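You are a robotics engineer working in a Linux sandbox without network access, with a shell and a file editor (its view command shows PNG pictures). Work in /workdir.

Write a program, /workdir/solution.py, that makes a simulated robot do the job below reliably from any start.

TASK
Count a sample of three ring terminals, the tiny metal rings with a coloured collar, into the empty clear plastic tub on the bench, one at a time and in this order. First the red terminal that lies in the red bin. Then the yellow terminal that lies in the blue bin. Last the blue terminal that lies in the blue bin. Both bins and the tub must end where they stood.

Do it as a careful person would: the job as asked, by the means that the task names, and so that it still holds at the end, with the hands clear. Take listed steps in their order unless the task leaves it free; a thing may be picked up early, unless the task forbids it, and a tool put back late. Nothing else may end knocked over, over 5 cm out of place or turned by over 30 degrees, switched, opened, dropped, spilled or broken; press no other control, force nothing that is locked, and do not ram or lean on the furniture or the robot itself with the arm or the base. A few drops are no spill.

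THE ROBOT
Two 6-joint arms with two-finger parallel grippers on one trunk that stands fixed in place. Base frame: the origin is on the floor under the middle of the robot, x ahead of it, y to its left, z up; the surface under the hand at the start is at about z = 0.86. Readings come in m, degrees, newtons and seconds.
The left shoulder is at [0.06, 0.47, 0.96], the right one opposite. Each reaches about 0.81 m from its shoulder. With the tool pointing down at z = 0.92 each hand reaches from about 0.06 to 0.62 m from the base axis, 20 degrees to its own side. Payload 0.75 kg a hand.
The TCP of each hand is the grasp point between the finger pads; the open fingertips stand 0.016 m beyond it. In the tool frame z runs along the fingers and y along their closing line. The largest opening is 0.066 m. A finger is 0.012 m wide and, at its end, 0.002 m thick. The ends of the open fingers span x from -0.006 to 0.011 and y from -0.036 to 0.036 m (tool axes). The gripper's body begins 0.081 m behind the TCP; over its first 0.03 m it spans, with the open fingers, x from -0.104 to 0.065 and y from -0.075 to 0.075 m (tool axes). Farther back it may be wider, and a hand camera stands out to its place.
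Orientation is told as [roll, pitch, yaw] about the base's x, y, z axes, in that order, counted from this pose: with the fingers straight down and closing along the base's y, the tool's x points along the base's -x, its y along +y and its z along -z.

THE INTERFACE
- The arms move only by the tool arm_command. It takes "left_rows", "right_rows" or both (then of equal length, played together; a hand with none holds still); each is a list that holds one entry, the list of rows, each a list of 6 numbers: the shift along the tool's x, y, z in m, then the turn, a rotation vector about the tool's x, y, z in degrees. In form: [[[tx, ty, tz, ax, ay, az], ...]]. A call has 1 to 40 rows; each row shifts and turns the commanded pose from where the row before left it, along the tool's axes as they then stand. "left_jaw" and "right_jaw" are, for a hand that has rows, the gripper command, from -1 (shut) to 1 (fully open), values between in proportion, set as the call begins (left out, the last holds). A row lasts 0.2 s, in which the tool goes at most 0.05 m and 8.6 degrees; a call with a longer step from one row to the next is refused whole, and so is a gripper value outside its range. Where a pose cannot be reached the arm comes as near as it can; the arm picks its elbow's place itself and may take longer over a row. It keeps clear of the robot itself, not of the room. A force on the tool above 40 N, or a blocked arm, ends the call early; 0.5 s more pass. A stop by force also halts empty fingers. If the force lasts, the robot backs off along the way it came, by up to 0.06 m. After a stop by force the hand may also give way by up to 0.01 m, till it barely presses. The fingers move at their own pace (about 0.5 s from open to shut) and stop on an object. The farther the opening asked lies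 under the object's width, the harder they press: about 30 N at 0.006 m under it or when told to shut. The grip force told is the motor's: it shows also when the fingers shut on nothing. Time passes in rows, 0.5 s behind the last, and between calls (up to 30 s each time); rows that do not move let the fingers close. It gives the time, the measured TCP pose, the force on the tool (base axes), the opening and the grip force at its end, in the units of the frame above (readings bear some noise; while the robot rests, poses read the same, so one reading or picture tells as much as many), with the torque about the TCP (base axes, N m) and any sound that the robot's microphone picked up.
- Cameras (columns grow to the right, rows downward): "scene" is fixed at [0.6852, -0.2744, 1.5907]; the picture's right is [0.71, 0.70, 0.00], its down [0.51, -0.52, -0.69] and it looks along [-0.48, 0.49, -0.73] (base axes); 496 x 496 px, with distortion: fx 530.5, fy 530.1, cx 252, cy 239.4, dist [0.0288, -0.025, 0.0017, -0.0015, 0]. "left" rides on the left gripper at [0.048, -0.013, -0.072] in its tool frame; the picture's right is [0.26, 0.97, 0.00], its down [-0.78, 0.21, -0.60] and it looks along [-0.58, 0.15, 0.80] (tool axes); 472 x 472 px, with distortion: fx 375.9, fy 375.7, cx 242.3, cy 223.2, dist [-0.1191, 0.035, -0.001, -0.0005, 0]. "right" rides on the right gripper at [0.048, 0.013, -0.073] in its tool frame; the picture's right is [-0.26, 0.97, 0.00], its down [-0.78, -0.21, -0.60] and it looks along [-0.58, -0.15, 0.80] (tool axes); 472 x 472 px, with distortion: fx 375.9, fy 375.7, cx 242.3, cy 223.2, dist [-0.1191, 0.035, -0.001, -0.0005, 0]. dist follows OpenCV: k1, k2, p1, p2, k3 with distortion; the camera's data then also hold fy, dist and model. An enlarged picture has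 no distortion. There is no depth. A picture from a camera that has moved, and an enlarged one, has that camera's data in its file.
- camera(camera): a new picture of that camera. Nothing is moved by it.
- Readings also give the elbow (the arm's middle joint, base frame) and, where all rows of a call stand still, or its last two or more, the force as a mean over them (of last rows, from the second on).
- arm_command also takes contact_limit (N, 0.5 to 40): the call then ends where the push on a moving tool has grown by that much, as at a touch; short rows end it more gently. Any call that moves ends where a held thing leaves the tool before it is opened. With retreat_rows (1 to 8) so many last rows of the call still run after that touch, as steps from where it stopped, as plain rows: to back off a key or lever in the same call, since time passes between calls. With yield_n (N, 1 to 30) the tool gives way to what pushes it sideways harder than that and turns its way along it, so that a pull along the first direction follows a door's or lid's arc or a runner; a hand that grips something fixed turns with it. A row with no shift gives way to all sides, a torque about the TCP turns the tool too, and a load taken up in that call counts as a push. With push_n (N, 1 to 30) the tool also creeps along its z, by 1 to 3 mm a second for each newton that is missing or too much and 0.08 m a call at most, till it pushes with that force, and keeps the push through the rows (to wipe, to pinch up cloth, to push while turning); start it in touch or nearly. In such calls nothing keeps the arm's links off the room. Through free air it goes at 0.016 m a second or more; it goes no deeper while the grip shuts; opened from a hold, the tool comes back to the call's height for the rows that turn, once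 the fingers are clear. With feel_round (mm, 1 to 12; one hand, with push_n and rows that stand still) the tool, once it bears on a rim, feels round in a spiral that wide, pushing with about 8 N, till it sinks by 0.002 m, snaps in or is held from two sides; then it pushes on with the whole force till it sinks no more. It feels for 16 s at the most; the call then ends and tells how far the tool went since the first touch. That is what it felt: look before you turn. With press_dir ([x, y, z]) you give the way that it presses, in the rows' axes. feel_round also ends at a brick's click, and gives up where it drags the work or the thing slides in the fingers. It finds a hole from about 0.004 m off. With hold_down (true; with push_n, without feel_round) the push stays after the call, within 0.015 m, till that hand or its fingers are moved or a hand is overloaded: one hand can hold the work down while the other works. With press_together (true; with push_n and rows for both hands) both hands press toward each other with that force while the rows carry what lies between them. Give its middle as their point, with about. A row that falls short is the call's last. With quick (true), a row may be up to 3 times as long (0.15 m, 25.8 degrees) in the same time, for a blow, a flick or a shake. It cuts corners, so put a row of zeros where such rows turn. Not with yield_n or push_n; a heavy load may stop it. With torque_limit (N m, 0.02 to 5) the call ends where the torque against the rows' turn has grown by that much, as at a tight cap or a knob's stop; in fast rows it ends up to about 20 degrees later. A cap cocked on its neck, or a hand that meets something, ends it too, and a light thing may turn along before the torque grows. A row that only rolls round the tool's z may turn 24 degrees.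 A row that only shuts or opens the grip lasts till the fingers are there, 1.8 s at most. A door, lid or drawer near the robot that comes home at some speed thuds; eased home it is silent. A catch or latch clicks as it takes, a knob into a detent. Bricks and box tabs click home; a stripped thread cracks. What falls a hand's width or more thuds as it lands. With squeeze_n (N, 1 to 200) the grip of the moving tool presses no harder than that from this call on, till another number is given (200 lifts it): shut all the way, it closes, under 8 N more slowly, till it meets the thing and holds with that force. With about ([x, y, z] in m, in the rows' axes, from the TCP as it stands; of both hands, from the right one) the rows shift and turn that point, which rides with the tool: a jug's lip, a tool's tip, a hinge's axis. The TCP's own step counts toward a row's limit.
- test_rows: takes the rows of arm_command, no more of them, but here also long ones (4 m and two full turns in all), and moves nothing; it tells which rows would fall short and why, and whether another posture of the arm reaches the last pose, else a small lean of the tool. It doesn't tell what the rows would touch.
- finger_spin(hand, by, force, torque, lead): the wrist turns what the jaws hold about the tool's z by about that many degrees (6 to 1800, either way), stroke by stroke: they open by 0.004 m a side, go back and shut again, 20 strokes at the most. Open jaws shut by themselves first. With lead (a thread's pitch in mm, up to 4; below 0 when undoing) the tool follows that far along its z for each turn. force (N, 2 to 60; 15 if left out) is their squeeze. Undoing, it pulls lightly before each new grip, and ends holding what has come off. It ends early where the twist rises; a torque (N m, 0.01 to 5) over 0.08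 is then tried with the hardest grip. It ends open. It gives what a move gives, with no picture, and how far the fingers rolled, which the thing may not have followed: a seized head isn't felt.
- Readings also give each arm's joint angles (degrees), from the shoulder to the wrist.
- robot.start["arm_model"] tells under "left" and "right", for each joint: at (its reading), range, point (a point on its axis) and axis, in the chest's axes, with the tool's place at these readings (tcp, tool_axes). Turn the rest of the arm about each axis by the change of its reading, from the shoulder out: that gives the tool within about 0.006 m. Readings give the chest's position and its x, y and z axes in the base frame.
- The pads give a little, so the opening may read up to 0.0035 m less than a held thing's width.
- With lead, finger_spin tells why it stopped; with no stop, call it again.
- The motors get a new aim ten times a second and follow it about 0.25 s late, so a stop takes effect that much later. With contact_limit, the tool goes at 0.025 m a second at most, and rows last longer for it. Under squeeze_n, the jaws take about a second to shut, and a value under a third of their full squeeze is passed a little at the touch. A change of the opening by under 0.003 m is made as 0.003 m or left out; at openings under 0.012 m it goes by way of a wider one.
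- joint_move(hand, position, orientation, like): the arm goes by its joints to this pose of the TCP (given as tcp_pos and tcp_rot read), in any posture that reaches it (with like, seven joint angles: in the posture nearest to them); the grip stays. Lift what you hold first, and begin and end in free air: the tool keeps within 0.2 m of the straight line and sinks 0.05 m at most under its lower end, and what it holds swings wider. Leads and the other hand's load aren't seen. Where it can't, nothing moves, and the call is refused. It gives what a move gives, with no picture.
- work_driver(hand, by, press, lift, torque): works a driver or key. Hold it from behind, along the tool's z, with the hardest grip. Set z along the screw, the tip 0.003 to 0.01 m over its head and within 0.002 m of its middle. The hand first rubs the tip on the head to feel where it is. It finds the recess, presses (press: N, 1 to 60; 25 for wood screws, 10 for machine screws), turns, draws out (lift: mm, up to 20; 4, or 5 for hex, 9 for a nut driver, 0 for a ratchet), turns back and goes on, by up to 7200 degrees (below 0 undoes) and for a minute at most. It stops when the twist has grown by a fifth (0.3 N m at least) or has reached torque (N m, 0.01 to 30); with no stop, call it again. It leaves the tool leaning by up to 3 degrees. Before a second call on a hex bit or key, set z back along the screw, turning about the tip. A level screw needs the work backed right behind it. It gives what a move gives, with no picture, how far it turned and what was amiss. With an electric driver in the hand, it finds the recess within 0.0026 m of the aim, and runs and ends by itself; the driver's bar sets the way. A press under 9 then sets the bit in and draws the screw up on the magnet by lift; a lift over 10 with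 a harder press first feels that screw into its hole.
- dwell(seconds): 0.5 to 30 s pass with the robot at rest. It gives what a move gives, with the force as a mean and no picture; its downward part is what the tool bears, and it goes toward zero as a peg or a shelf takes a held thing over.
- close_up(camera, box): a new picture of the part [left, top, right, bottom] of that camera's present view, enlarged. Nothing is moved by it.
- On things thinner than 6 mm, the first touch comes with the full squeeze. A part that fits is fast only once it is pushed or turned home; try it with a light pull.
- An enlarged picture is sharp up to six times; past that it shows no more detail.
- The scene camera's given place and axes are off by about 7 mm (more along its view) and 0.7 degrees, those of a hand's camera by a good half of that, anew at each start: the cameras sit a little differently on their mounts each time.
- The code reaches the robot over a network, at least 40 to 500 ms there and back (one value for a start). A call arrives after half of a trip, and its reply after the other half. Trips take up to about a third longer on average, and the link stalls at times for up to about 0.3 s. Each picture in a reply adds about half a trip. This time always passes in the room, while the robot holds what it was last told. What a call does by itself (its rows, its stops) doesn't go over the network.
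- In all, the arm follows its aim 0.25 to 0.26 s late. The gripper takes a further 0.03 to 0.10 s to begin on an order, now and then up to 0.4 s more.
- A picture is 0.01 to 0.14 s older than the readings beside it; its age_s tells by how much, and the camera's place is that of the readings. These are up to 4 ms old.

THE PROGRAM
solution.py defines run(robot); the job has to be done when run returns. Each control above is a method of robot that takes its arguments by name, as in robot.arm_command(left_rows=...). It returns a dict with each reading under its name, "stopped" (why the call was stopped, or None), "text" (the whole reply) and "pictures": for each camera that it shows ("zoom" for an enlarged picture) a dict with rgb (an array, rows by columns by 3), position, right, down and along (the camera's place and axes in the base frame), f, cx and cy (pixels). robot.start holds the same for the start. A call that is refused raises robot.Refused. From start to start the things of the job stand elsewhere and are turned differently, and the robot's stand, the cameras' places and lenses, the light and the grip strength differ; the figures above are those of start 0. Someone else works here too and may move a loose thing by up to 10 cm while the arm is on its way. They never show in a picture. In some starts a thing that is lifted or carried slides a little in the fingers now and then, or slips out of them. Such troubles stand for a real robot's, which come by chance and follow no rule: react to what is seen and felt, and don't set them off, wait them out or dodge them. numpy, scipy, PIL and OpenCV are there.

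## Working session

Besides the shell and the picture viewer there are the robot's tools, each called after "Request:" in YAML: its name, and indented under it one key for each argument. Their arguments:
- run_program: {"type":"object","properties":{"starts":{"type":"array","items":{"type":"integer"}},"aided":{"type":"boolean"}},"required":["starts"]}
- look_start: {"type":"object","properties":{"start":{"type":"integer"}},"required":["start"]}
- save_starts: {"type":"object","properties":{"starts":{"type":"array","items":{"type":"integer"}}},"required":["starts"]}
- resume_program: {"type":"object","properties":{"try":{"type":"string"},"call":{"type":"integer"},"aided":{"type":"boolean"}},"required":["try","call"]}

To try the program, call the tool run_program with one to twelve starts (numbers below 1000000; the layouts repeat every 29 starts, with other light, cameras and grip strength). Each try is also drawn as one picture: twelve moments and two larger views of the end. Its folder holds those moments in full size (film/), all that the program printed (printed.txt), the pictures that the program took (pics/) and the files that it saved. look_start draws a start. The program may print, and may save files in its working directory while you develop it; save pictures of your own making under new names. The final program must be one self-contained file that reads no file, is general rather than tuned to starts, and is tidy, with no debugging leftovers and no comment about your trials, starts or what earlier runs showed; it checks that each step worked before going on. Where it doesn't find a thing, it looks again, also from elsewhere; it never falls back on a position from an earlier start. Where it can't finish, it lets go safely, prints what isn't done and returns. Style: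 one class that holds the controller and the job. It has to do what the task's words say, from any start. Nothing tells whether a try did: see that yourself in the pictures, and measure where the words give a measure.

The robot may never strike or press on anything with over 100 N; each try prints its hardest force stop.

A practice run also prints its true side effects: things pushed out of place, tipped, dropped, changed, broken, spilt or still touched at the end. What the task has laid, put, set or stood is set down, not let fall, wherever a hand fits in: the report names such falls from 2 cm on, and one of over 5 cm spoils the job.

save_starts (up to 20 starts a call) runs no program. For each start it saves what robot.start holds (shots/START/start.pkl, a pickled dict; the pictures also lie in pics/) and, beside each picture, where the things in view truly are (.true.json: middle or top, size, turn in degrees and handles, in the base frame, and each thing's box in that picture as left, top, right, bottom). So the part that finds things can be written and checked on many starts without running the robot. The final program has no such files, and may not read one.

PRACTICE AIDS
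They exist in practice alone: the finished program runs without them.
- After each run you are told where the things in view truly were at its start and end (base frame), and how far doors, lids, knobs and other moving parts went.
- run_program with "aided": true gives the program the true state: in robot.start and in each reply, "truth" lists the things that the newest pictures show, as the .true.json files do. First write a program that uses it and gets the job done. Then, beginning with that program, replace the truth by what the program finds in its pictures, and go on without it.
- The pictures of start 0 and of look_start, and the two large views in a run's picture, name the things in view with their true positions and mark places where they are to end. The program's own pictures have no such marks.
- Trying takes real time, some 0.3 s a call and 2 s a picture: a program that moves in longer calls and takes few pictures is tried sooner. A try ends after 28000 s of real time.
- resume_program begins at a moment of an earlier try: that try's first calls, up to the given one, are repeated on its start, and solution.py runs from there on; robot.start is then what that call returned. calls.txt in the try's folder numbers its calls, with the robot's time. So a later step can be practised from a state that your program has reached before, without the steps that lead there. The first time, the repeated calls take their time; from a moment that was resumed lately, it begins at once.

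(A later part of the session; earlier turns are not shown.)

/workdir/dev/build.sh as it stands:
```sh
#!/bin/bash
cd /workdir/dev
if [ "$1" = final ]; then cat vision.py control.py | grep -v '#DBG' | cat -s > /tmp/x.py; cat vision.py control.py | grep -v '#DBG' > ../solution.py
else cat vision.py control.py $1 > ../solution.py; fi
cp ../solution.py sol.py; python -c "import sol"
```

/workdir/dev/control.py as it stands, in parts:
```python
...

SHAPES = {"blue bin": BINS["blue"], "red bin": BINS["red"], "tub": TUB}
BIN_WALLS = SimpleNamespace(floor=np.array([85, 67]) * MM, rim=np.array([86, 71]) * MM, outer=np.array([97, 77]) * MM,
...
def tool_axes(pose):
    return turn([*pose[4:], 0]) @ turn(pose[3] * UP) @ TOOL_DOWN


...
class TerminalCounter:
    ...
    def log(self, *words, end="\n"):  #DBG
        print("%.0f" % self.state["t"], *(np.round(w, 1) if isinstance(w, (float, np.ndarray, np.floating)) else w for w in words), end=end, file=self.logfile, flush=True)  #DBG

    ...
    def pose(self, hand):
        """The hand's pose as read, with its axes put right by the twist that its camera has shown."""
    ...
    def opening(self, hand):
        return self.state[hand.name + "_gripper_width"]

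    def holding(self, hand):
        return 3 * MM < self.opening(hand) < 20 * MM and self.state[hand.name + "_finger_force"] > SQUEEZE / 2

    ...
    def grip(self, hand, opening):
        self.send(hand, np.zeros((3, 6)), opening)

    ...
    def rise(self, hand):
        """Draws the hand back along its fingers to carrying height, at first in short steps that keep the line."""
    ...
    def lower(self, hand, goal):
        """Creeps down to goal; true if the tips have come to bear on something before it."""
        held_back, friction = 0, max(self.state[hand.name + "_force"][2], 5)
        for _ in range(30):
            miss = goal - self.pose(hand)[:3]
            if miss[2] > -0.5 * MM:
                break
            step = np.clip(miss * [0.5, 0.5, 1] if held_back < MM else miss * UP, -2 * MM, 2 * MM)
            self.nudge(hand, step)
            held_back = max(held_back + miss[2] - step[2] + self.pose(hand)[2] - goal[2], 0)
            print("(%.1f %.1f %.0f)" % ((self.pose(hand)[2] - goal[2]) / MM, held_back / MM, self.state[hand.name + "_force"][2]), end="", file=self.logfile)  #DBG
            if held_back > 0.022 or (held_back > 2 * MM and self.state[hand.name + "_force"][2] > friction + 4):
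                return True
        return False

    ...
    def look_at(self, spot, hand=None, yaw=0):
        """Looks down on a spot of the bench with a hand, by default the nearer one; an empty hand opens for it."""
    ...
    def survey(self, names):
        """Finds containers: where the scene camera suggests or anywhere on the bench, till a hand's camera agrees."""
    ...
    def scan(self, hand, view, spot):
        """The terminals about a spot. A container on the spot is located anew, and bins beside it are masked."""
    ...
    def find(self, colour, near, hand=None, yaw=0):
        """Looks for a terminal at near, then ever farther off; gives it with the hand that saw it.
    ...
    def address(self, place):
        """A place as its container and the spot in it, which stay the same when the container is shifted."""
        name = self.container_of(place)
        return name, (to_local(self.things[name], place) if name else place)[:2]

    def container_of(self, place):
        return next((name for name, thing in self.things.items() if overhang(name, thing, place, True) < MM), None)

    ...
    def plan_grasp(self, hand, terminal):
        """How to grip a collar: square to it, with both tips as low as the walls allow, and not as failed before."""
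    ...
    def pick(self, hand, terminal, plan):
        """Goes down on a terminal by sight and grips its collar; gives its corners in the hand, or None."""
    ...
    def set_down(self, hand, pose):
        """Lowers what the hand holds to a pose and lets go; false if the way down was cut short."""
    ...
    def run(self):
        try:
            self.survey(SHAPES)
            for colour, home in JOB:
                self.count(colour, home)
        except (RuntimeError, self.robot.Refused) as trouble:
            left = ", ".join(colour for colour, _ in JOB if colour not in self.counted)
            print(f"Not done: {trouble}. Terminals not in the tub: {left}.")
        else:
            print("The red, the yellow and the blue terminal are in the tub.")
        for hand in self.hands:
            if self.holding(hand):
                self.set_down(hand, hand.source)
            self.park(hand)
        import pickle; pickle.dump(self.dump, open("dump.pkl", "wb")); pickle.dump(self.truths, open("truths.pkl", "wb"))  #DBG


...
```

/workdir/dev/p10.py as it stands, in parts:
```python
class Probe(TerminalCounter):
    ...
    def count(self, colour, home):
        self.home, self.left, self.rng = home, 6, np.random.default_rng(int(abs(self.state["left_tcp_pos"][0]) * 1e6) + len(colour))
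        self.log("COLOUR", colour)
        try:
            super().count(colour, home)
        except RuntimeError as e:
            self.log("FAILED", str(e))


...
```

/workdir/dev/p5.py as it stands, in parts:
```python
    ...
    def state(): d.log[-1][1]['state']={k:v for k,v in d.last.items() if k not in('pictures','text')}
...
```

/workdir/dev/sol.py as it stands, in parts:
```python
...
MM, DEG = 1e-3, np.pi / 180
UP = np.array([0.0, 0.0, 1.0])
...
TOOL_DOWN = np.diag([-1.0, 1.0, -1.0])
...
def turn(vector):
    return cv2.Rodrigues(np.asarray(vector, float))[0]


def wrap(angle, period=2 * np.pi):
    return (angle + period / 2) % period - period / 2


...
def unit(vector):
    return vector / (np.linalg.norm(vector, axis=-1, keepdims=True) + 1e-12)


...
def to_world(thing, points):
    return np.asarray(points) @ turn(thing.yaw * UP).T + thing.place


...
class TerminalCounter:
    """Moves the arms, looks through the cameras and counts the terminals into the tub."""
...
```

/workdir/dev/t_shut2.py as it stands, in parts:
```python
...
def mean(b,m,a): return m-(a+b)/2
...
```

Request:
run_program:
  starts: [5]
  aided: true

```text
start 5: the program ran to its end; ended at 1379 s after 893 calls; force stops 1, the hardest at 44 N; side effects: none; picture: runs/024_start5/film.png
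truly, at the start (base frame, m): ring terminal middle [0.32, 0.22, 0.867], turned -90.0 degrees; weighing tub middle [0.259, 0.047, 0.89], turned -19.0 degrees; ring terminal middle [0.32, -0.24, 0.867], turned -90.0 degrees; ring terminal middle [0.32, -0.2, 0.867], turned -90.0 degrees; red REJECTS bin middle [0.32, 0.22, 0.905], turned -90.0 degrees; blue COUNT bin middle [0.32, -0.22, 0.905], turned -90.0 degrees; press lever middle [0.568, 0.294, 1.14], turned to -0.0 degrees (shut 0.0, open 70.0); sleeved busbar middle [0.485, -0.235, 0.869], turned -92.0 degrees; test splice middle [0.477, 0.3, 0.868], turned -89.0 degrees; press ram middle [0.565, 0.33, 1.015], slid to -0.0 (shut 0.0, open 0.038); sleeved busbar middle [0.537, -0.235, 0.869], turned -92.0 degrees; sponge middle [0.51, -0.41, 0.876]; sleeved busbar middle [0.589, -0.235, 0.869], turned -87.0 degrees
truly, at the end (base frame, m): ring terminal middle [0.338, 0.237, 0.867], turned -82.0 degrees; weighing tub middle [0.259, 0.047, 0.89], turned -19.0 degrees; ring terminal middle [0.32, -0.24, 0.867], turned -90.0 degrees; ring terminal middle [0.32, -0.2, 0.867], turned -90.0 degrees; red REJECTS bin middle [0.323, 0.234, 0.905], turned -84.0 degrees; test splice middle [0.477, 0.3, 0.868], turned -89.0 degrees; press lever middle [0.568, 0.294, 1.14], turned to -0.0 degrees (shut 0.0, open 70.0); test splice middle [0.477, 0.45, 0.868], turned -94.0 degrees; sponge middle [0.51, -0.41, 0.876]; blue COUNT bin middle [0.32, -0.22, 0.905], turned -90.0 degrees; digital scale tare button middle [0.514, -0.655, 0.879], slid to -0.0 (shut 0.0, open 0.002); sleeved busbar middle [0.485, -0.235, 0.869], turned -92.0 degrees; digital scale middle [0.6, -0.6, 0.869], turned -90.0 degrees; sleeved busbar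 middle [0.537, -0.235, 0.869], turned -92.0 degrees
truly, parts that move: press lever turns from 0 (shut) to 70 (open) degrees: -0 at the start, -0 to -0 on the way, -0 at the end; press ram slides from 0 (shut) to 38 (open) mm: -0 at the start, -0 to -0 on the way, -0 at the end; counter reset button slides from 0 (shut) to 3 (open) mm: -0 at the start, -0 to -0 on the way, -0 at the end; oven tray slides from 0 (shut) to 165 (open) mm: 0 at the start, 0 to 0 on the way, 0 at the end; oven temperature dial turns from 0 (shut) to 240 (open) degrees: 0 at the start, 0 to 0 on the way, 0 at the end; digital scale tare button slides from 0 (shut) to 2 (open) mm: -0 at the start, -0 to -0 on the way, -0 at the end
lost 0.025
lost 0.025
lost 0.025
lost 0.025
lost 0.025
lost 0.025
lost 0.025
lost 0.025
lost 0.025
lost 0.025
lost 0.025
lost 0.025
lost 0.025
lost 0.025
(0, 0, 6.3) 0 (0, 0) (0, 20) touch True [-0.2 -1.2 -0.9] [ 2. -2. 17.] hand [-2. 17.] -6.1 [ 10. -12.   5.] terminal [1. 5.] 0 bin [0. 6.]
lost 0.025
lost 0.025
lost 0.025
lost 0.025
lost 0.025
lost 0.025
lost 0.025
lost 0.025
lost 0.025
lost 0.025
lost 0.025
lost 0.025
lost 0.025
lost 0.025
lost 0.025
lost 0.025
lost 0.025
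lost 0.025
lost 0.025
lost 0.025
lost 0.025
lost 0.025
lost 0.025
lost 0.025
lost 0.025
lost 0.025
lost 0.025
lost 0.025
(0, 0, 6.3) 0 (0, 0) (-20, 0) touch True [-0.1 -0.6 -0.7] [ 1. -0. 11.] hand [-13.  -1.] 0.1 [12. -7. 12.] terminal [-19.   2.] 0 bin [-16.   1.]
lost 0.055
lost 0.025
lost 0.025
(0, 0, 6.3) 0 (22, 0) (0, -20) touch True [ 3.  -3.3  5.2] [  9. -10.  15.] hand [ -3. -14.] -3.7 [-7. 13.  3.] terminal [-1. -2.] 1 bin [-1. -2.]
(19, 0, 0.8) 0 (0, 0) (20, 0) touch True [ 0.4 -0.1  0.1] [-2.  1. 12.] hand [16. -2.] 0.1 [-12.   6.   9.] terminal [17. -1.] 1 bin [0. 0.]
(19, 0, 0.8) 0 (-22, 0) (0, 20) touch True [13.5 -3.8 24.4] [ 2.  2. 38.] hand [ 2. 21.] -3.6 [ 6.  1. 26.] terminal [12.  7.] 5 bin [10.  4.]
(0, 0, 6.3) 90 (20, 0) (0, -20) touch True [ 1.8 -2.8  3.8] [ 4. -8.  9.] hand [ -0. -13.] -2.7 [-8. 11.  0.] terminal [0. 1.] 0 bin [0. 0.]
lost 0.025
lost 0.025
lost 0.025
lost 0.025
lost 0.025
(0, 0, 6.3) 0 (-20, 15) (14, 14) touch True [ 9.1  1.  14.5] [ 7.  5. 37.] hand [4. 8.] -0.2 [-20.   4.  26.] terminal [8. 3.] 1 bin [9. 3.]
(19, 0, 0.8) 90 (20, 0) (0, -20) touch True [ 0.4 -0.7 -2.3] [ 2. -2.  9.] hand [  3. -13.] -0.1 [-8. 12.  5.] terminal [ 1. -0.] 0 bin [1. 1.]
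```

```bash
cd /workdir/dev; cat > p14.py <<'E'

class Probe(TerminalCounter):
    def true(self, hand, key):
        T = self.robot.camera(camera=hand.name)["truth"]
        T = sum(T.values(), []) if isinstance(T, dict) else T
        b = [t for t in T if key in t["name"]]
        return np.array(b[0]["centre"][:2]) / MM if b else np.zeros(2)

    def place_hard(self, hand, load, home, rng):
        thing = self.things[home]
        collar, ring = load[:2].mean(0), load[2:].mean(0)
        way = unit(ring - collar); collar = collar + 8 * MM * way
        for _ in range(400):
            t = SimpleNamespace(place=np.r_[rng.uniform(-80, 80), rng.uniform(-63, 63), 0] * MM, yaw=rng.normal(0, 50) * DEG)
            p = to_world(t, np.array([[-8, -3, 0], [-8, 3, 0], [25, 0, 0], [19, 6, 0], [19, -6, 0], [23, 4, 0], [23, -4, 0]]) * MM)
            gx, gy = 87 - np.abs(p[:, 0]).max() / MM, 67.5 - np.abs(p[:, 1]).max() / MM
            if min(gx, gy) < 1 or not (max(gx, gy) < 22 or (min(gx, gy) < 6 and rng.random() < 0.4)):
                continue
            down = TOOL_DOWN @ way
            yaws = thing.yaw + t.yaw - np.arctan2(down[1], down[0]) + np.array([0, -12, 12]) * DEG
            off = turn(yaws[0] * UP) @ TOOL_DOWN @ collar * [1, 1, 0]
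            spots = to_world(thing, t.place + np.array([[0, 0, 5], [0, 0, 9]]) * MM) - off
            plan = self.plan(hand, spots, yaws, self.opening(hand) + 4 * MM, load, lambda yaw, axes: np.array([0, 2.]) + 15 * abs(axes[2, 1]), 2 * MM)
            if plan.gap > -1.5 * MM:
                self.log("PLACE", t.place[:2] / MM, t.yaw / DEG, "gap", plan.gap / MM)
                return self.set_down(hand, plan.pose)

    def run(self):
        rng = np.random.default_rng(int(abs(self.state["left_tcp_pos"][0]) * 1e4) + SEED)
        colour, home, key = (("red", "red bin", "REJ"), ("yellow", "blue bin", "COUNT"))[rng.integers(2)]
        self.survey(SHAPES)
        out = ""
        try:
            for trial in range(TRIALS):
                start = None
                for attempt in range(7):
                    hand, t = self.find(colour, self.things[home].place)
                    b = self.true(hand, key); start = b if start is None else start
                    if self.container_of(t.place) != home:
                        raise RuntimeError("left the bin")
                    self.log("TRY", trial, attempt, self.address(t.place)[1] / MM, wrap(t.yaw - self.things[home].yaw) / DEG, "r%.0f" % (t.shape.rolled / DEG), "bin", b - start)
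                    plan = self.plan_grasp(hand, t)
                    ax = tool_axes(plan.pose)
                    self.log("PLAN", "LA"[plan.grip.turn == 0] + "%.0f" % (plan.grip.opening / MM), "roll %.0f pitch %.0f gap %.0f" % (np.arcsin(abs(ax[2, 1])) / DEG, np.arcsin(abs(ax[2, 0])) / DEG, plan.gap / MM))
                    load = self.pick(hand, t, plan)
                    if load is not None:
                        self.rise(hand)
                        if self.holding(hand):
                            break
                    self.log("FAILED")
                    self.misses.append((*self.address(t.place), plan.pose[3]))
                else:
                    raise RuntimeError("stuck")
                out += " %d(%.0f)" % (attempt + 1, np.linalg.norm(self.true(hand, key) - start))
                self.misses = []
                self.scan(*self.look_at(self.things[home].place, hand), self.things[home].place)
                if self.holding(hand):
                    self.place_hard(hand, load, home, rng)
        except RuntimeError as e:
            out += " " + str(e)
        print(colour, "attempts(bin shift):", out)
        import pickle; pickle.dump(self.dump, open("dump.pkl", "wb")); pickle.dump(self.truths, open("truths.pkl", "wb"))


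SEED, TRIALS, PLAY = 0, 9, 5 * MM


def run(robot):
    Probe(robot).run()
E
python - <<'E'
s=open('/workdir/dev/control.py').read()
s=s.replace('''print("(%.1f %.1f %.0f)" % ((self.pose(hand)[2] - goal[2]) / MM, held_back / MM,''','''print("(%.1f %.1f %.1f %.1f %.0f)" % (*(self.pose(hand)[:3] - goal) / MM, held_back / MM,''')
open('/workdir/dev/control.py','w').write(s)
E
./build.sh p14.py
```

```text
(no output)
```

Request:
run_program:
  starts: [5,9,10,11]
  aided: true

```text
start 5: the program ran to its end; ended at 635 s after 438 calls; force stops 0; side effects: red bin is still touched; picture: runs/025_start5/film.png
truly, at the start (base frame, m): ring terminal middle [0.32, 0.22, 0.867], turned -90.0 degrees; weighing tub middle [0.259, 0.047, 0.89], turned -19.0 degrees; ring terminal middle [0.32, -0.24, 0.867], turned -90.0 degrees; ring terminal middle [0.32, -0.2, 0.867], turned -90.0 degrees; red REJECTS bin middle [0.32, 0.22, 0.905], turned -90.0 degrees; blue COUNT bin middle [0.32, -0.22, 0.905], turned -90.0 degrees; press lever middle [0.568, 0.294, 1.14], turned to -0.0 degrees (shut 0.0, open 70.0); sleeved busbar middle [0.485, -0.235, 0.869], turned -92.0 degrees; test splice middle [0.477, 0.3, 0.868], turned -89.0 degrees; press ram middle [0.565, 0.33, 1.015], slid to -0.0 (shut 0.0, open 0.038); sleeved busbar middle [0.537, -0.235, 0.869], turned -92.0 degrees; sponge middle [0.51, -0.41, 0.876]; sleeved busbar middle [0.589, -0.235, 0.869], turned -87.0 degrees
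truly, at the end (base frame, m): ring terminal middle [0.4, 0.274, 0.867], turned 103.0 degrees; weighing tub middle [0.259, 0.047, 0.89], turned -19.0 degrees; ring terminal middle [0.32, -0.24, 0.867], turned -90.0 degrees; ring terminal middle [0.32, -0.2, 0.867], turned -90.0 degrees; red REJECTS bin middle [0.327, 0.221, 0.905], turned -92.0 degrees; press lever middle [0.568, 0.294, 1.14], turned to -0.0 degrees (shut 0.0, open 70.0); sponge middle [0.51, -0.41, 0.876]; blue COUNT bin middle [0.32, -0.22, 0.905], turned -90.0 degrees; digital scale tare button middle [0.514, -0.655, 0.879], slid to -0.0 (shut 0.0, open 0.002); sleeved busbar middle [0.485, -0.235, 0.869], turned -92.0 degrees; digital scale middle [0.6, -0.6, 0.869], turned -90.0 degrees; rubber stamp middle [0.52, -0.77, 0.899], turned -85.0 degrees; sleeved busbar middle [0.537, -0.235, 0.869], turned -92.0 degrees; printer switch middle [0.669, -0.418, 0.918], turned to -25.0 degrees (shut -25.0, open 25.0)
truly, parts that move: press lever turns from 0 (shut) to 70 (open) degrees: -0 at the start, -0 to -0 on the way, -0 at the end; press ram slides from 0 (shut) to 38 (open) mm: -0 at the start, -0 to -0 on the way, -0 at the end; printer switch turns from -25 (shut) to 25 (open) degrees: -25 at the start, -25 to -25 on the way, -25 at the end; counter reset button slides from 0 (shut) to 3 (open) mm: -0 at the start, -0 to -0 on the way, -0 at the end; oven tray slides from 0 (shut) to 165 (open) mm: 0 at the start, 0 to 0 on the way, 0 at the end; oven temperature dial turns from 0 (shut) to 240 (open) degrees: 0 at the start, 0 to 0 on the way, 0 at the end; digital scale tare button slides from 0 (shut) to 2 (open) mm: -0 at the start, -0 to -0 on the way, -0 at the end
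red attempts(bin shift):  2(1) 1(1) 1(1) 2(1) stuck

start 9: the program ran to its end; ended at 454 s after 269 calls; force stops 0; side effects: none; picture: runs/025_start9/film.png
truly, at the start (base frame, m): ring terminal middle [0.32, 0.27, 0.867], turned -90.0 degrees; weighing tub middle [0.281, 0.014, 0.89], turned 97.0 degrees; ring terminal middle [0.32, -0.19, 0.867], turned -90.0 degrees; ring terminal middle [0.32, -0.15, 0.867], turned -90.0 degrees; blue COUNT bin middle [0.32, -0.17, 0.905], turned -90.0 degrees; red REJECTS bin middle [0.32, 0.27, 0.905], turned -90.0 degrees; sleeved busbar middle [0.485, -0.185, 0.869], turned -92.0 degrees; sleeved busbar middle [0.537, -0.185, 0.869], turned -92.0 degrees; press lever middle [0.568, 0.344, 1.14], turned to -0.0 degrees (shut 0.0, open 70.0); test splice middle [0.477, 0.35, 0.868], turned -89.0 degrees; sleeved busbar middle [0.589, -0.185, 0.869], turned -87.0 degrees; sponge middle [0.51, -0.36, 0.876]; oven temperature dial middle [0.675, -0.035, 0.96], turned to 0.0 degrees (shut 0.0, open 240.0)
truly, at the end (base frame, m): ring terminal middle [0.32, 0.27, 0.867], turned -90.0 degrees; weighing tub middle [0.281, 0.014, 0.89], turned 97.0 degrees; ring terminal middle [0.395, -0.085, 0.867], turned -96.0 degrees; ring terminal middle [0.336, -0.128, 0.867], turned -91.0 degrees; blue COUNT bin middle [0.336, -0.147, 0.905], turned -91.0 degrees; sleeved busbar middle [0.485, -0.185, 0.869], turned -92.0 degrees; red REJECTS bin middle [0.32, 0.27, 0.905], turned -90.0 degrees; sleeved busbar middle [0.537, -0.185, 0.869], turned -92.0 degrees; test splice middle [0.477, 0.35, 0.868], turned -89.0 degrees; sponge middle [0.51, -0.36, 0.876]; sleeved busbar middle [0.589, -0.185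, 0.869], turned -87.0 degrees; oven temperature dial middle [0.675, -0.035, 0.96], turned to 0.0 degrees (shut 0.0, open 240.0)
truly, parts that move: press lever turns from 0 (shut) to 70 (open) degrees: -0 at the start, -0 to -0 on the way, -0 at the end; oven temperature dial turns from 0 (shut) to 240 (open) degrees: 0 at the start, 0 to 0 on the way, 0 at the end; press ram slides from 0 (shut) to 38 (open) mm: -0 at the start, -0 to -0 on the way, -0 at the end; oven switch turns from -25 (shut) to 25 (open) degrees: -25 at the start, -25 to -25 on the way, -25 at the end; printer switch turns from -25 (shut) to 25 (open) degrees: -25 at the start, -25 to -25 on the way, -25 at the end; print button slides from 0 (shut) to 3 (open) mm: -0 at the start, -0 to -0 on the way, -0 at the end; oven tray slides from 0 (shut) to 165 (open) mm: 0 at the start, 0 to 0 on the way, 0 at the end; counter reset button slides from 0 (shut) to 3 (open) mm: -0 at the start, -0 to -0 on the way, -0 at the end
yellow attempts(bin shift):  1(1) 1(1) stuck

start 10: the program ran to its end; ended at 485 s after 271 calls; force stops 0; side effects: terminal is still touched; picture: runs/025_start10/film.png
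truly, at the start (base frame, m): ring terminal middle [0.371, 0.27, 0.867], turned -90.0 degrees; weighing tub middle [0.307, 0.007, 0.89], turned 102.0 degrees; ring terminal middle [0.37, -0.19, 0.867], turned -90.0 degrees; ring terminal middle [0.37, -0.15, 0.867], turned -90.0 degrees; blue COUNT bin middle [0.37, -0.17, 0.905], turned -90.0 degrees; red REJECTS bin middle [0.37, 0.27, 0.905], turned -90.0 degrees; sleeved busbar middle [0.535, -0.185, 0.869], turned -92.0 degrees; sleeved busbar middle [0.587, -0.185, 0.869], turned -92.0 degrees; press lever middle [0.618, 0.344, 1.14], turned to -0.0 degrees (shut 0.0, open 70.0); test splice middle [0.527, 0.35, 0.868], turned -89.0 degrees; sponge middle [0.56, -0.36, 0.876]; sleeved busbar middle [0.639, -0.185, 0.869], turned -87.0 degrees
truly, at the end (base frame, m): ring terminal middle [0.371, 0.27, 0.867], turned -90.0 degrees; weighing tub middle [0.307, 0.007, 0.89], turned 102.0 degrees; ring terminal middle [0.338, -0.244, 0.867], turned -83.0 degrees; ring terminal middle [0.367, -0.158, 0.867], turned -89.0 degrees; blue COUNT bin middle [0.367, -0.179, 0.905], turned -89.0 degrees; sleeved busbar middle [0.535, -0.185, 0.869], turned -92.0 degrees; sponge middle [0.56, -0.36, 0.876]; sleeved busbar middle [0.587, -0.185, 0.869], turned -92.0 degrees; sleeved busbar middle [0.639, -0.185, 0.869], turned -87.0 degrees; red REJECTS bin middle [0.37, 0.27, 0.905], turned -90.0 degrees; test splice middle [0.527, 0.35, 0.868], turned -89.0 degrees; oven switch middle [0.729, -0.062, 0.902], turned to -25.0 degrees (shut -25.0, open 25.0)
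truly, parts that move: press lever turns from 0 (shut) to 70 (open) degrees: -0 at the start, -0 to -0 on the way, -0 at the end; press ram slides from 0 (shut) to 38 (open) mm: -0 at the start, -0 to -0 on the way, -0 at the end; digital scale tare button slides from 0 (shut) to 2 (open) mm: -0 at the start, -0 to -0 on the way, -0 at the end; oven temperature dial turns from 0 (shut) to 240 (open) degrees: 0 at the start, 0 to 0 on the way, 0 at the end; oven switch turns from -25 (shut) to 25 (open) degrees: -25 at the start, -25 to -25 on the way, -25 at the end; printer switch turns from -25 (shut) to 25 (open) degrees: -25 at the start, -25 to -25 on the way, -25 at the end; print button slides from 0 (shut) to 3 (open) mm: -0 at the start, -0 to -0 on the way, -0 at the end
yellow attempts(bin shift):  1(1) stuck

start 11: the program ran to its end; ended at 957 s after 496 calls; force stops 0; side effects: red bin is still touched; picture: runs/025_start11/film.png
truly, at the start (base frame, m): ring terminal middle [0.37, 0.22, 0.867], turned -90.0 degrees; weighing tub middle [0.327, 0.033, 0.89], turned -152.0 degrees; ring terminal middle [0.37, -0.24, 0.867], turned -90.0 degrees; ring terminal middle [0.37, -0.2, 0.867], turned -90.0 degrees; blue COUNT bin middle [0.37, -0.22, 0.905], turned -90.0 degrees; red REJECTS bin middle [0.37, 0.22, 0.905], turned -90.0 degrees; sleeved busbar middle [0.535, -0.235, 0.869], turned -92.0 degrees; sleeved busbar middle [0.587, -0.235, 0.869], turned -92.0 degrees; sponge middle [0.56, -0.41, 0.876]; sleeved busbar middle [0.639, -0.235, 0.869], turned -87.0 degrees; press lever middle [0.618, 0.294, 1.14], turned to -0.0 degrees (shut 0.0, open 70.0); test splice middle [0.527, 0.3, 0.868], turned -89.0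 degrees; press ram middle [0.615, 0.33, 1.015], slid to -0.0 (shut 0.0, open 0.038); oven temperature dial middle [0.725, -0.085, 0.96], turned to 0.0 degrees (shut 0.0, open 240.0)
truly, at the end (base frame, m): ring terminal middle [0.292, 0.178, 0.867], turned -19.0 degrees; weighing tub middle [0.327, 0.033, 0.89], turned -152.0 degrees; ring terminal middle [0.37, -0.24, 0.867], turned -90.0 degrees; ring terminal middle [0.37, -0.2, 0.867], turned -90.0 degrees; red REJECTS bin middle [0.364, 0.215, 0.905], turned -92.0 degrees; test splice middle [0.527, 0.3, 0.868], turned -89.0 degrees; test splice middle [0.527, 0.45, 0.868], turned -94.0 degrees; blue COUNT bin middle [0.37, -0.22, 0.905], turned -90.0 degrees; sponge middle [0.56, -0.41, 0.876]; digital scale tare button middle [0.564, -0.655, 0.879], slid to -0.0 (shut 0.0, open 0.002); sleeved busbar middle [0.535, -0.235, 0.869], turned -92.0 degrees
truly, parts that move: press lever turns from 0 (shut) to 70 (open) degrees: -0 at the start, -0 to -0 on the way, -0 at the end; press ram slides from 0 (shut) to 38 (open) mm: -0 at the start, -0 to -0 on the way, -0 at the end; oven temperature dial turns from 0 (shut) to 240 (open) degrees: 0 at the start, 0 to 0 on the way, 0 at the end; digital scale tare button slides from 0 (shut) to 2 (open) mm: -0 at the start, -0 to -0 on the way, -0 at the end; counter reset button slides from 0 (shut) to 3 (open) mm: -0 at the start, -0 to -0 on the way, -0 at the end; oven tray slides from 0 (shut) to 165 (open) mm: 0 at the start, 0 to 0 on the way, 0 at the end; oven switch turns from -25 (shut) to 25 (open) degrees: -25 at the start, -25 to -25 on the way, -25 at the end; winder turntable turns from 0 (shut) to 360 (open) degrees: 0 at the start, 0 to 0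 on the way, 0 at the end
red attempts(bin shift):  2(1) 1(1) 1(3) 1(3) 1(3) 1(1) 1(3) 2(3) 1(3)
```

```bash
cd /workdir/dev; cat > st.sh <<'E'
#!/bin/bash
# one line per grasp attempt of a stress run
for r in "$@"; do echo "== $r"; sed -E 's/\([-0-9. ]+\)//g; s/ +/ /g; s/\[ /[/g' /workdir/runs/$r/log.txt | awk '
/ TRY /{if(l)print l; l=$0; sub(/ TRY/,"",l); gsub(/\.[0-9]?/,"",l); placing=0}
/ PLACE /{placing=1}
/ PLAN /{l=l" "$3" r"$5" p"$7" g"$9}
/lost sight/{l=l" LOST"$5}
/STOP/{l=l" STOP"}
/ grip /{x=$0; sub(/^[0-9]+ at /,"",x); sub(/\] \[.*grip/,"]",x); l=l" "x}
/FAILED/{l=l" X"}
END{print l}'; done
E
chmod +x st.sh; ./st.sh 025_start{5,9,10,11}
```

```text
== 025_start5
23 0 0 [-7 -0] 2 r0 bin [0 0] A18 r0 p0 g12 LOST20.0 X
47 0 1 [-64 27] -10 r0 bin [0 0] A18 r4 p11 g9 [-1.7 1. -2.1] 6.3
105 1 0 [-74 46] 4 r0 bin [0 0] A13 r15 p18 g7 [0.1 -0.9 -1.3] 5.9
169 2 0 [-23 58] -76 r0 bin [0 0] A18 r1 p21 g8 [-1.3 2. -1.9] 5.9
241 3 0 [-68 53] -7 r0 bin [0 0] A13 r17 p24 g4 [0.7 -1.7 -3.2] 0.0 X
288 3 1 [-67 55] -3 r0 bin [-1 -2] A13 r20 p13 g3 [0.7 -0.2 -2.8] 5.9
347 4 0 [33 46] 37 r0 bin [0 0] A18 r4 p33 g5 [0. 2. -4.9] 0.0 X
387 4 1 [34 50 ] 39 r0 bin [3 -2] A18 r0 p30 g6 [-0.4 1.4 -4. ] 0.0 X
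430 4 2 [40 55] 22 r0 bin [3 -1] L27 r6 p20 g7 [-0.1 0.6 -0.6] 0.0 X
471 4 3 [46 53] 23 r0 bin [3 -1] A18 r1 p39 g3 [-0.7 2.1 -5.2] 0.0 X
514 4 4 [46 54] 22 r0 bin [4 -2] A13 r2 p39 g4 [-0.2 -0.3 -6.4] 0.0 X
557 4 5 [45 55] 22 r0 bin [6 -3] L22 r6 p20 g4 [0.6 0.1 -2.3] 0.0 X
602 4 6 [51 55] 23 r0 bin [7 0] A13 r16 p21 g3 [1.6 0.2 -4.1] 3.8 X
== 025_start9
33 0 0 [-8 -20] -0 r0 bin [0 0] A18 r0 p0 g12 [-0.5 -1. -0.4] 6.1
102 1 0 [-74 -24] 84 r0 bin [0 0] L27 r6 p17 g7 [-1.3 -1.3 0.2] 15.5
170 2 0 [31 53] -9 r0 bin [0 0] L27 r5 p17 g8 [0.4 0.6 0.1] 0.0 X
219 2 1 [35 56] -9 r0 bin [5 4] L27 r5 p17 g7 [-0.6 -0.8 0.1] 14.6 STOP X
264 2 2 [35 58] 2 r0 bin [6 5] L27 r6 p20 g6 [0.4 1.1 0.5] 0.2 X
310 2 3 [39 59] -0 r0 bin [9 10] L27 r5 p20 g5 [0.1 0.5 0.6] 0.1 X
356 2 4 [43 61] 1 r0 bin [12 15] L27 r6 p20 g3 [-2. -0.2 0.2] 0.0 X
403 2 5 [45 64] -5 r0 bin [15 18] L27 r4 p21 g-2 [-0.2 1.3 0.4] 0.0 X
449 2 6 [49 64] -5 r0 bin [18 24] L27 r3 p18 g-6 X
== 025_start10
35 0 0 [-8 -19] -0 r0 bin [0 0] A18 r0 p0 g12 [-0.7 -0.4 -0.4] 6.3
108 1 0 [-23 -50] 26 r0 bin [0 0] L27 r2 p21 g10 [0.7 0. 1.5] 0.0 X
156 1 1 [-25 -60] 33 r0 bin [0 -1] L27 r1 p33 g1 [1.4 1.2 0.6] 0.0 X
204 1 2 [-31 -62] 28 r0 bin [0 -3] L27 r4 p33 g1 [1.2 2.1 -3. ] 0.0 X
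259 1 3 [-33 -63] 20 r0 bin [0 -3] L27 r0 p33 g2 [2.2 0.9 0.9] 0.0 X
311 1 4 [-36 -65 ] 7 r0 bin [0 -4] L27 r2 p33 g-0 [0.8 0.1 0.5] 0.0 X
366 1 5 [-42 -65 ] 6 r0 bin [0 -6] L27 r2 p33 g-0 [0.1 -0.5 0.6] 0.0 X
446 1 6 [-43 -64] 6 r0 bin [-2 -7] L27 r2 p33 g-0 [1.1 0.8 0.7] 0.3 X
== 025_start11
28 0 0 [-7 -0] 1 r0 bin [0 0] A18 r0 p0 g12 LOST55.0 X
52 0 1 [-47 -43] 39 r0 bin [0 0] A18 r3 p30 g7 [-0. -0.7 1.9] 6.0
138 1 0 [63 -23] 2 r0 bin [0 0] A18 r4 p14 g10 [0.6 0.6 -0.1] 6.0
211 2 0 [48 52] -0 r0 bin [0 0] L22 r7 p13 g5 [0.4 -0.2 -1.4] 15.8
292 3 0 [50 -27] 9 r0 bin [0 0] A18 r2 p9 g9 [-0.3 1. -0.6] 6.0
366 4 0 [-61 42] -83 r0 bin [0 0] A13 r8 p19 g7 [1.1 -0.2 -1.1] 6.0
451 5 0 [-35 -57] 2 r0 bin [0 0] L27 r1 p21 g7 [-0.1 0.2 0.3] 15.6
532 6 0 [37 -34] -18 r0 bin [0 0] A18 r3 p24 g9 [2.7 -2. 0.2] 6.2
607 7 0 [-77 -47] -27 r0 bin [0 0] A13 r21 p16 g5 [2.4 0.6 5.3] 4.2 X
802 7 1 [-78 -42 ] -28 r0 bin [-2 0] A13 r16 p21 g4 [0.5 -0.4 1.1] 6.2
895 8 0 [-68 50] -0 r0 bin [0 0] A13 r18 p11 g5 [0.5 -0.3 -0.6] 6.0
```

```bash
cd /workdir/dev; for a in "10 108 156" "9 170 219" "5 347 387"; do set -- $a; echo == $1; awk -v a=$2 -v b=$3 '{t=$1+0} /^\(/{print; next} t>=a && t<b' ../runs/025_start$1/log.txt | sed -E 's/ +/ /g' > /dev/null; grep -A8 "^$2 TRY" ../runs/025_start$1/log.txt | sed -E 's/ +/ /g' | cut -c1-420 | sed -n 3,7p; awk -v a=$2 -v b=$3 '$2>b-24 && $2<b-8 {printf "%s:%s ",$1,$2}' ../runs/025_start$1/calls.txt; echo; done
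```

```text
== 10
108 grasp [-23.1 -51.2 6.4] -110.0 [276.5 -21. 0. ] gap 10.1 open 27.0 score -2.9
126 h 107.7 shift [-0.8 1.6 0. ] 0.0 r 0.0 q 74 48
129 h 50.0 shift [-0.1 0.2 0. ] -0.1 r 0.0 q 73 48
131 h 21.3 shift [ 0.1 -1.9 -2.3] -0.2 r 0.0 q 71 48
(0.8 1.3 8.9 0.0 6)(1.0 0.6 7.5 0.6 11)(1.2 0.6 7.2 2.3 14)137 at [0.7 0. 1.5] [ 0.1 -0.6 -0.2]141 grip 0.0
73:133.1 74:134.1 75:135.1 76:136.1 77:137.1 78:140.9 79:143.3 80:144.4 81:145.6 82:146.6 83:147.6 
== 9
170 grasp [31.4 53.4 6.8] 100.0 [90.4 17.4 -4.7] gap 7.6 open 27.0 score -4.7
188 h 108.5 shift [-4. 2.6 0. ] -0.8 r 0.0 q 77 48
190 h 51.2 shift [ 1.9 -0.9 0. ] 1.4 r 0.0 q 67 48
192 h 17.9 shift [ 1.2 1.3 -3. ] 0.9 r 0.0 q 67 48
(-2.4 -3.2 5.9 0.0 3)(-1.6 -2.0 6.2 2.3 5)(-1.0 -1.2 6.0 4.1 6)(-0.1 -0.1 6.1 6.2 9)(1.0 0.9 6.1 8.1 10)199 at [0.4 0.6 0.1] [ 0.3 -0.1 0. ]205 grip 0.0
116:195.7 117:196.6 118:197.5 119:198.4 120:199.4 121:205.3 122:206.8 123:207.7 124:208.6 125:209.6 126:210.6 
== 5
347 grasp [33.5 46.3 7.4] 0.0 [ 37.6 23.3 -23.3] gap 5.2 open 18.0 score -2.4
362 h 96.1 shift [-9.6 -5.3 0. ] -0.0 r 0.0 q 39 48
364 h 47.0 shift [-2.1 -2.3 0. ] -0.6 r 0.0 q 42 48
366 h 15.7 shift [ 3.1 2.4 -3. ] 0.9 r 0.0 q 44 48
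(-0.3 -0.9 7.6 0.0 6)(0.1 -0.5 6.1 0.5 6)(1.1 0.2 4.5 0.9 7)(0.8 0.1 3.0 1.4 6)(0.3 1.1 1.0 1.4 8)(0.5 1.1 0.9 2.3 10)(0.8 1.0 0.8 3.0 10)374 at [ 0. 2. -4.9] [-0.5 0.6 -0.2]376 grip 0.0
248:364.4 249:364.5 250:366.1 251:366.2 252:367.5 253:368.2 254:369.0 255:369.8 256:370.6 257:371.4 258:372.2 259:372.9 260:373.7 261:375.7 262:377.1 263:377.9 264:378.6 
```

```bash
cd /workdir/dev; cat > p15.py <<'E'

def run(robot):
    c = TerminalCounter(robot)
    hand = min(c.hands, key=lambda h: c.pose(h)[2])
    def report(tag):
        r = robot.camera(camera=hand.name)
        T = r["truth"]; T = sum(T.values(), []) if isinstance(T, dict) else T
        t = min([t for t in T if "terminal" in t["name"]], key=lambda t: np.linalg.norm(t["centre"] - c.pose(hand)[:3]))
        print(tag, np.round(c.pose(hand)[:3] / MM, 1), "F", np.round(c.state[hand.name + "_force"]), round(c.opening(hand) / MM, 1), "term", np.round(np.array(t["centre"]) / MM), t["yaw"])
    report("start")
    w = c.opening(hand)
    for k in (4, 8, 12):
        c.grip(hand, max(w - k * MM, 0) if w - k * MM > 0.012 else 0); report(k)
    c.grip(hand, 0); report("shut")
E
./build.sh p15.py
```

```text
(no output)
```

Request:
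resume_program:
  try: "runs/025_start10"
  call: 77
  aided: true

```text
start 10: the program ran to its end; ended at 147 s after 9 calls; force stops 0; side effects: terminal is still touched; picture: runs/026_start10/film.png
truly, at the start (base frame, m): ring terminal middle [0.371, 0.27, 0.867], turned -90.0 degrees; weighing tub middle [0.307, 0.007, 0.89], turned 102.0 degrees; ring terminal middle [0.37, -0.19, 0.867], turned -90.0 degrees; ring terminal middle [0.37, -0.15, 0.867], turned -90.0 degrees; blue COUNT bin middle [0.37, -0.17, 0.905], turned -90.0 degrees; red REJECTS bin middle [0.37, 0.27, 0.905], turned -90.0 degrees; sleeved busbar middle [0.535, -0.185, 0.869], turned -92.0 degrees; sleeved busbar middle [0.587, -0.185, 0.869], turned -92.0 degrees; press lever middle [0.618, 0.344, 1.14], turned to -0.0 degrees (shut 0.0, open 70.0); test splice middle [0.527, 0.35, 0.868], turned -89.0 degrees; sponge middle [0.56, -0.36, 0.876]; sleeved busbar middle [0.639, -0.185, 0.869], turned -87.0 degrees
truly, at the end (base frame, m): ring terminal middle [0.371, 0.27, 0.867], turned -90.0 degrees; weighing tub middle [0.307, 0.007, 0.89], turned 102.0 degrees; ring terminal middle [0.35, -0.221, 0.867], turned -58.0 degrees; ring terminal middle [0.37, -0.151, 0.867], turned -90.0 degrees; blue COUNT bin middle [0.369, -0.171, 0.905], turned -90.0 degrees; sleeved busbar middle [0.535, -0.185, 0.869], turned -92.0 degrees; sleeved busbar middle [0.587, -0.185, 0.869], turned -92.0 degrees; sponge middle [0.56, -0.36, 0.876]; sleeved busbar middle [0.639, -0.185, 0.869], turned -87.0 degrees; red REJECTS bin middle [0.37, 0.27, 0.905], turned -90.0 degrees; test splice middle [0.527, 0.5, 0.868], turned -94.0 degrees; test splice middle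 [0.527, 0.35, 0.868], turned -89.0 degrees; press ram middle [0.615, 0.38, 1.015], slid to -0.0 (shut 0.0, open 0.038); press lever middle [0.618, 0.344, 1.14], turned to -0.0 degrees (shut 0.0, open 70.0); oven switch middle [0.729, -0.062, 0.902], turned to -25.0 degrees (shut -25.0, open 25.0); oven temperature dial middle [0.725, -0.035, 0.96], turned to 0.0 degrees (shut 0.0, open 240.0)
truly, parts that move: press lever turns from 0 (shut) to 70 (open) degrees: -0 at the start, -0 to -0 on the way, -0 at the end; press ram slides from 0 (shut) to 38 (open) mm: -0 at the start, -0 to -0 on the way, -0 at the end; digital scale tare button slides from 0 (shut) to 2 (open) mm: -0 at the start, -0 to -0 on the way, -0 at the end; oven temperature dial turns from 0 (shut) to 240 (open) degrees: 0 at the start, 0 to 0 on the way, 0 at the end; oven switch turns from -25 (shut) to 25 (open) degrees: -25 at the start, -25 to -25 on the way, -25 at the end; printer switch turns from -25 (shut) to 25 (open) degrees: -25 at the start, -25 to -25 on the way, -25 at the end
start [ 341.9 -220.2  867.1] F [1. 3. 2.] 27.0 term [ 352. -219.  867.] -64.0
4 [ 342.1 -220.8  867.3] F [ 9. 11.  5.] 23.1 term [ 351. -220.  867.] -64.0
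8 [ 341.9 -221.1  867.3] F [6. 7. 4.] 19.5 term [ 350. -220.  867.] -64.0
12 [ 341.7 -221.2  867.6] F [2. 3. 2.] 15.9 term [ 351. -220.  868.] -61.0
shut [ 341.8 -221.7  867.5] F [3. 5. 4.] 13.5 term [ 350. -221.  867.] -58.0
```

Request:
resume_program:
  try: "runs/025_start9"
  call: 120
  aided: true

```text
start 9: the program ran to its end; ended at 210 s after 9 calls; force stops 0; side effects: none; picture: runs/027_start9/film.png
truly, at the start (base frame, m): ring terminal middle [0.32, 0.27, 0.867], turned -90.0 degrees; weighing tub middle [0.281, 0.014, 0.89], turned 97.0 degrees; ring terminal middle [0.32, -0.19, 0.867], turned -90.0 degrees; ring terminal middle [0.32, -0.15, 0.867], turned -90.0 degrees; blue COUNT bin middle [0.32, -0.17, 0.905], turned -90.0 degrees; red REJECTS bin middle [0.32, 0.27, 0.905], turned -90.0 degrees; sleeved busbar middle [0.485, -0.185, 0.869], turned -92.0 degrees; sleeved busbar middle [0.537, -0.185, 0.869], turned -92.0 degrees; press lever middle [0.568, 0.344, 1.14], turned to -0.0 degrees (shut 0.0, open 70.0); test splice middle [0.477, 0.35, 0.868], turned -89.0 degrees; sleeved busbar middle [0.589, -0.185, 0.869], turned -87.0 degrees; sponge middle [0.51, -0.36, 0.876]; oven temperature dial middle [0.675, -0.035, 0.96], turned to 0.0 degrees (shut 0.0, open 240.0)
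truly, at the end (base frame, m): ring terminal middle [0.32, 0.27, 0.867], turned -90.0 degrees; weighing tub middle [0.281, 0.014, 0.89], turned 97.0 degrees; ring terminal middle [0.369, -0.111, 0.867], turned -101.0 degrees; ring terminal middle [0.323, -0.147, 0.867], turned -90.0 degrees; blue COUNT bin middle [0.322, -0.167, 0.905], turned -90.0 degrees; sleeved busbar middle [0.485, -0.185, 0.869], turned -92.0 degrees; red REJECTS bin middle [0.32, 0.27, 0.905], turned -90.0 degrees; oven temperature dial middle [0.675, -0.035, 0.96], turned to 0.0 degrees (shut 0.0, open 240.0); test splice middle [0.477, 0.35, 0.868], turned -89.0 degrees; press lever middle [0.568, 0.344, 1.14], turned to -0.0 degrees (shut 0.0, open 70.0); oven tray middle [0.72, 0.127, 0.925], slid to 0.0 (shut 0.0, open 0.165)
truly, parts that move: press lever turns from 0 (shut) to 70 (open) degrees: -0 at the start, -0 to -0 on the way, -0 at the end; oven temperature dial turns from 0 (shut) to 240 (open) degrees: 0 at the start, 0 to 0 on the way, 0 at the end; oven switch turns from -25 (shut) to 25 (open) degrees: -25 at the start, -25 to -25 on the way, -25 at the end; printer switch turns from -25 (shut) to 25 (open) degrees: -25 at the start, -25 to -25 on the way, -25 at the end; print button slides from 0 (shut) to 3 (open) mm: -0 at the start, -0 to -0 on the way, -0 at the end; oven tray slides from 0 (shut) to 165 (open) mm: 0 at the start, 0 to 0 on the way, 0 at the end
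start [ 351.5 -120.7  864.3] F [-4. -4.  1.] 26.8 term [ 361. -115.  867.] -100.0
4 [ 350.9 -121.1  864.2] F [-4. -4.  2.] 23.9 term [ 361. -115.  867.] -100.0
8 [ 350.7 -121.6  864.3] F [-7. -7.  0.] 18.1 term [ 359. -115.  867.] -100.0
12 [ 351.5 -121.6  865.1] F [-0.  1.  6.] 14.8 term [ 359. -114.  867.] -100.0
shut [ 350.2 -120.7  865.4] F [-7. -7.  0.] 0.0 term [ 369. -111.  867.] -101.0
```

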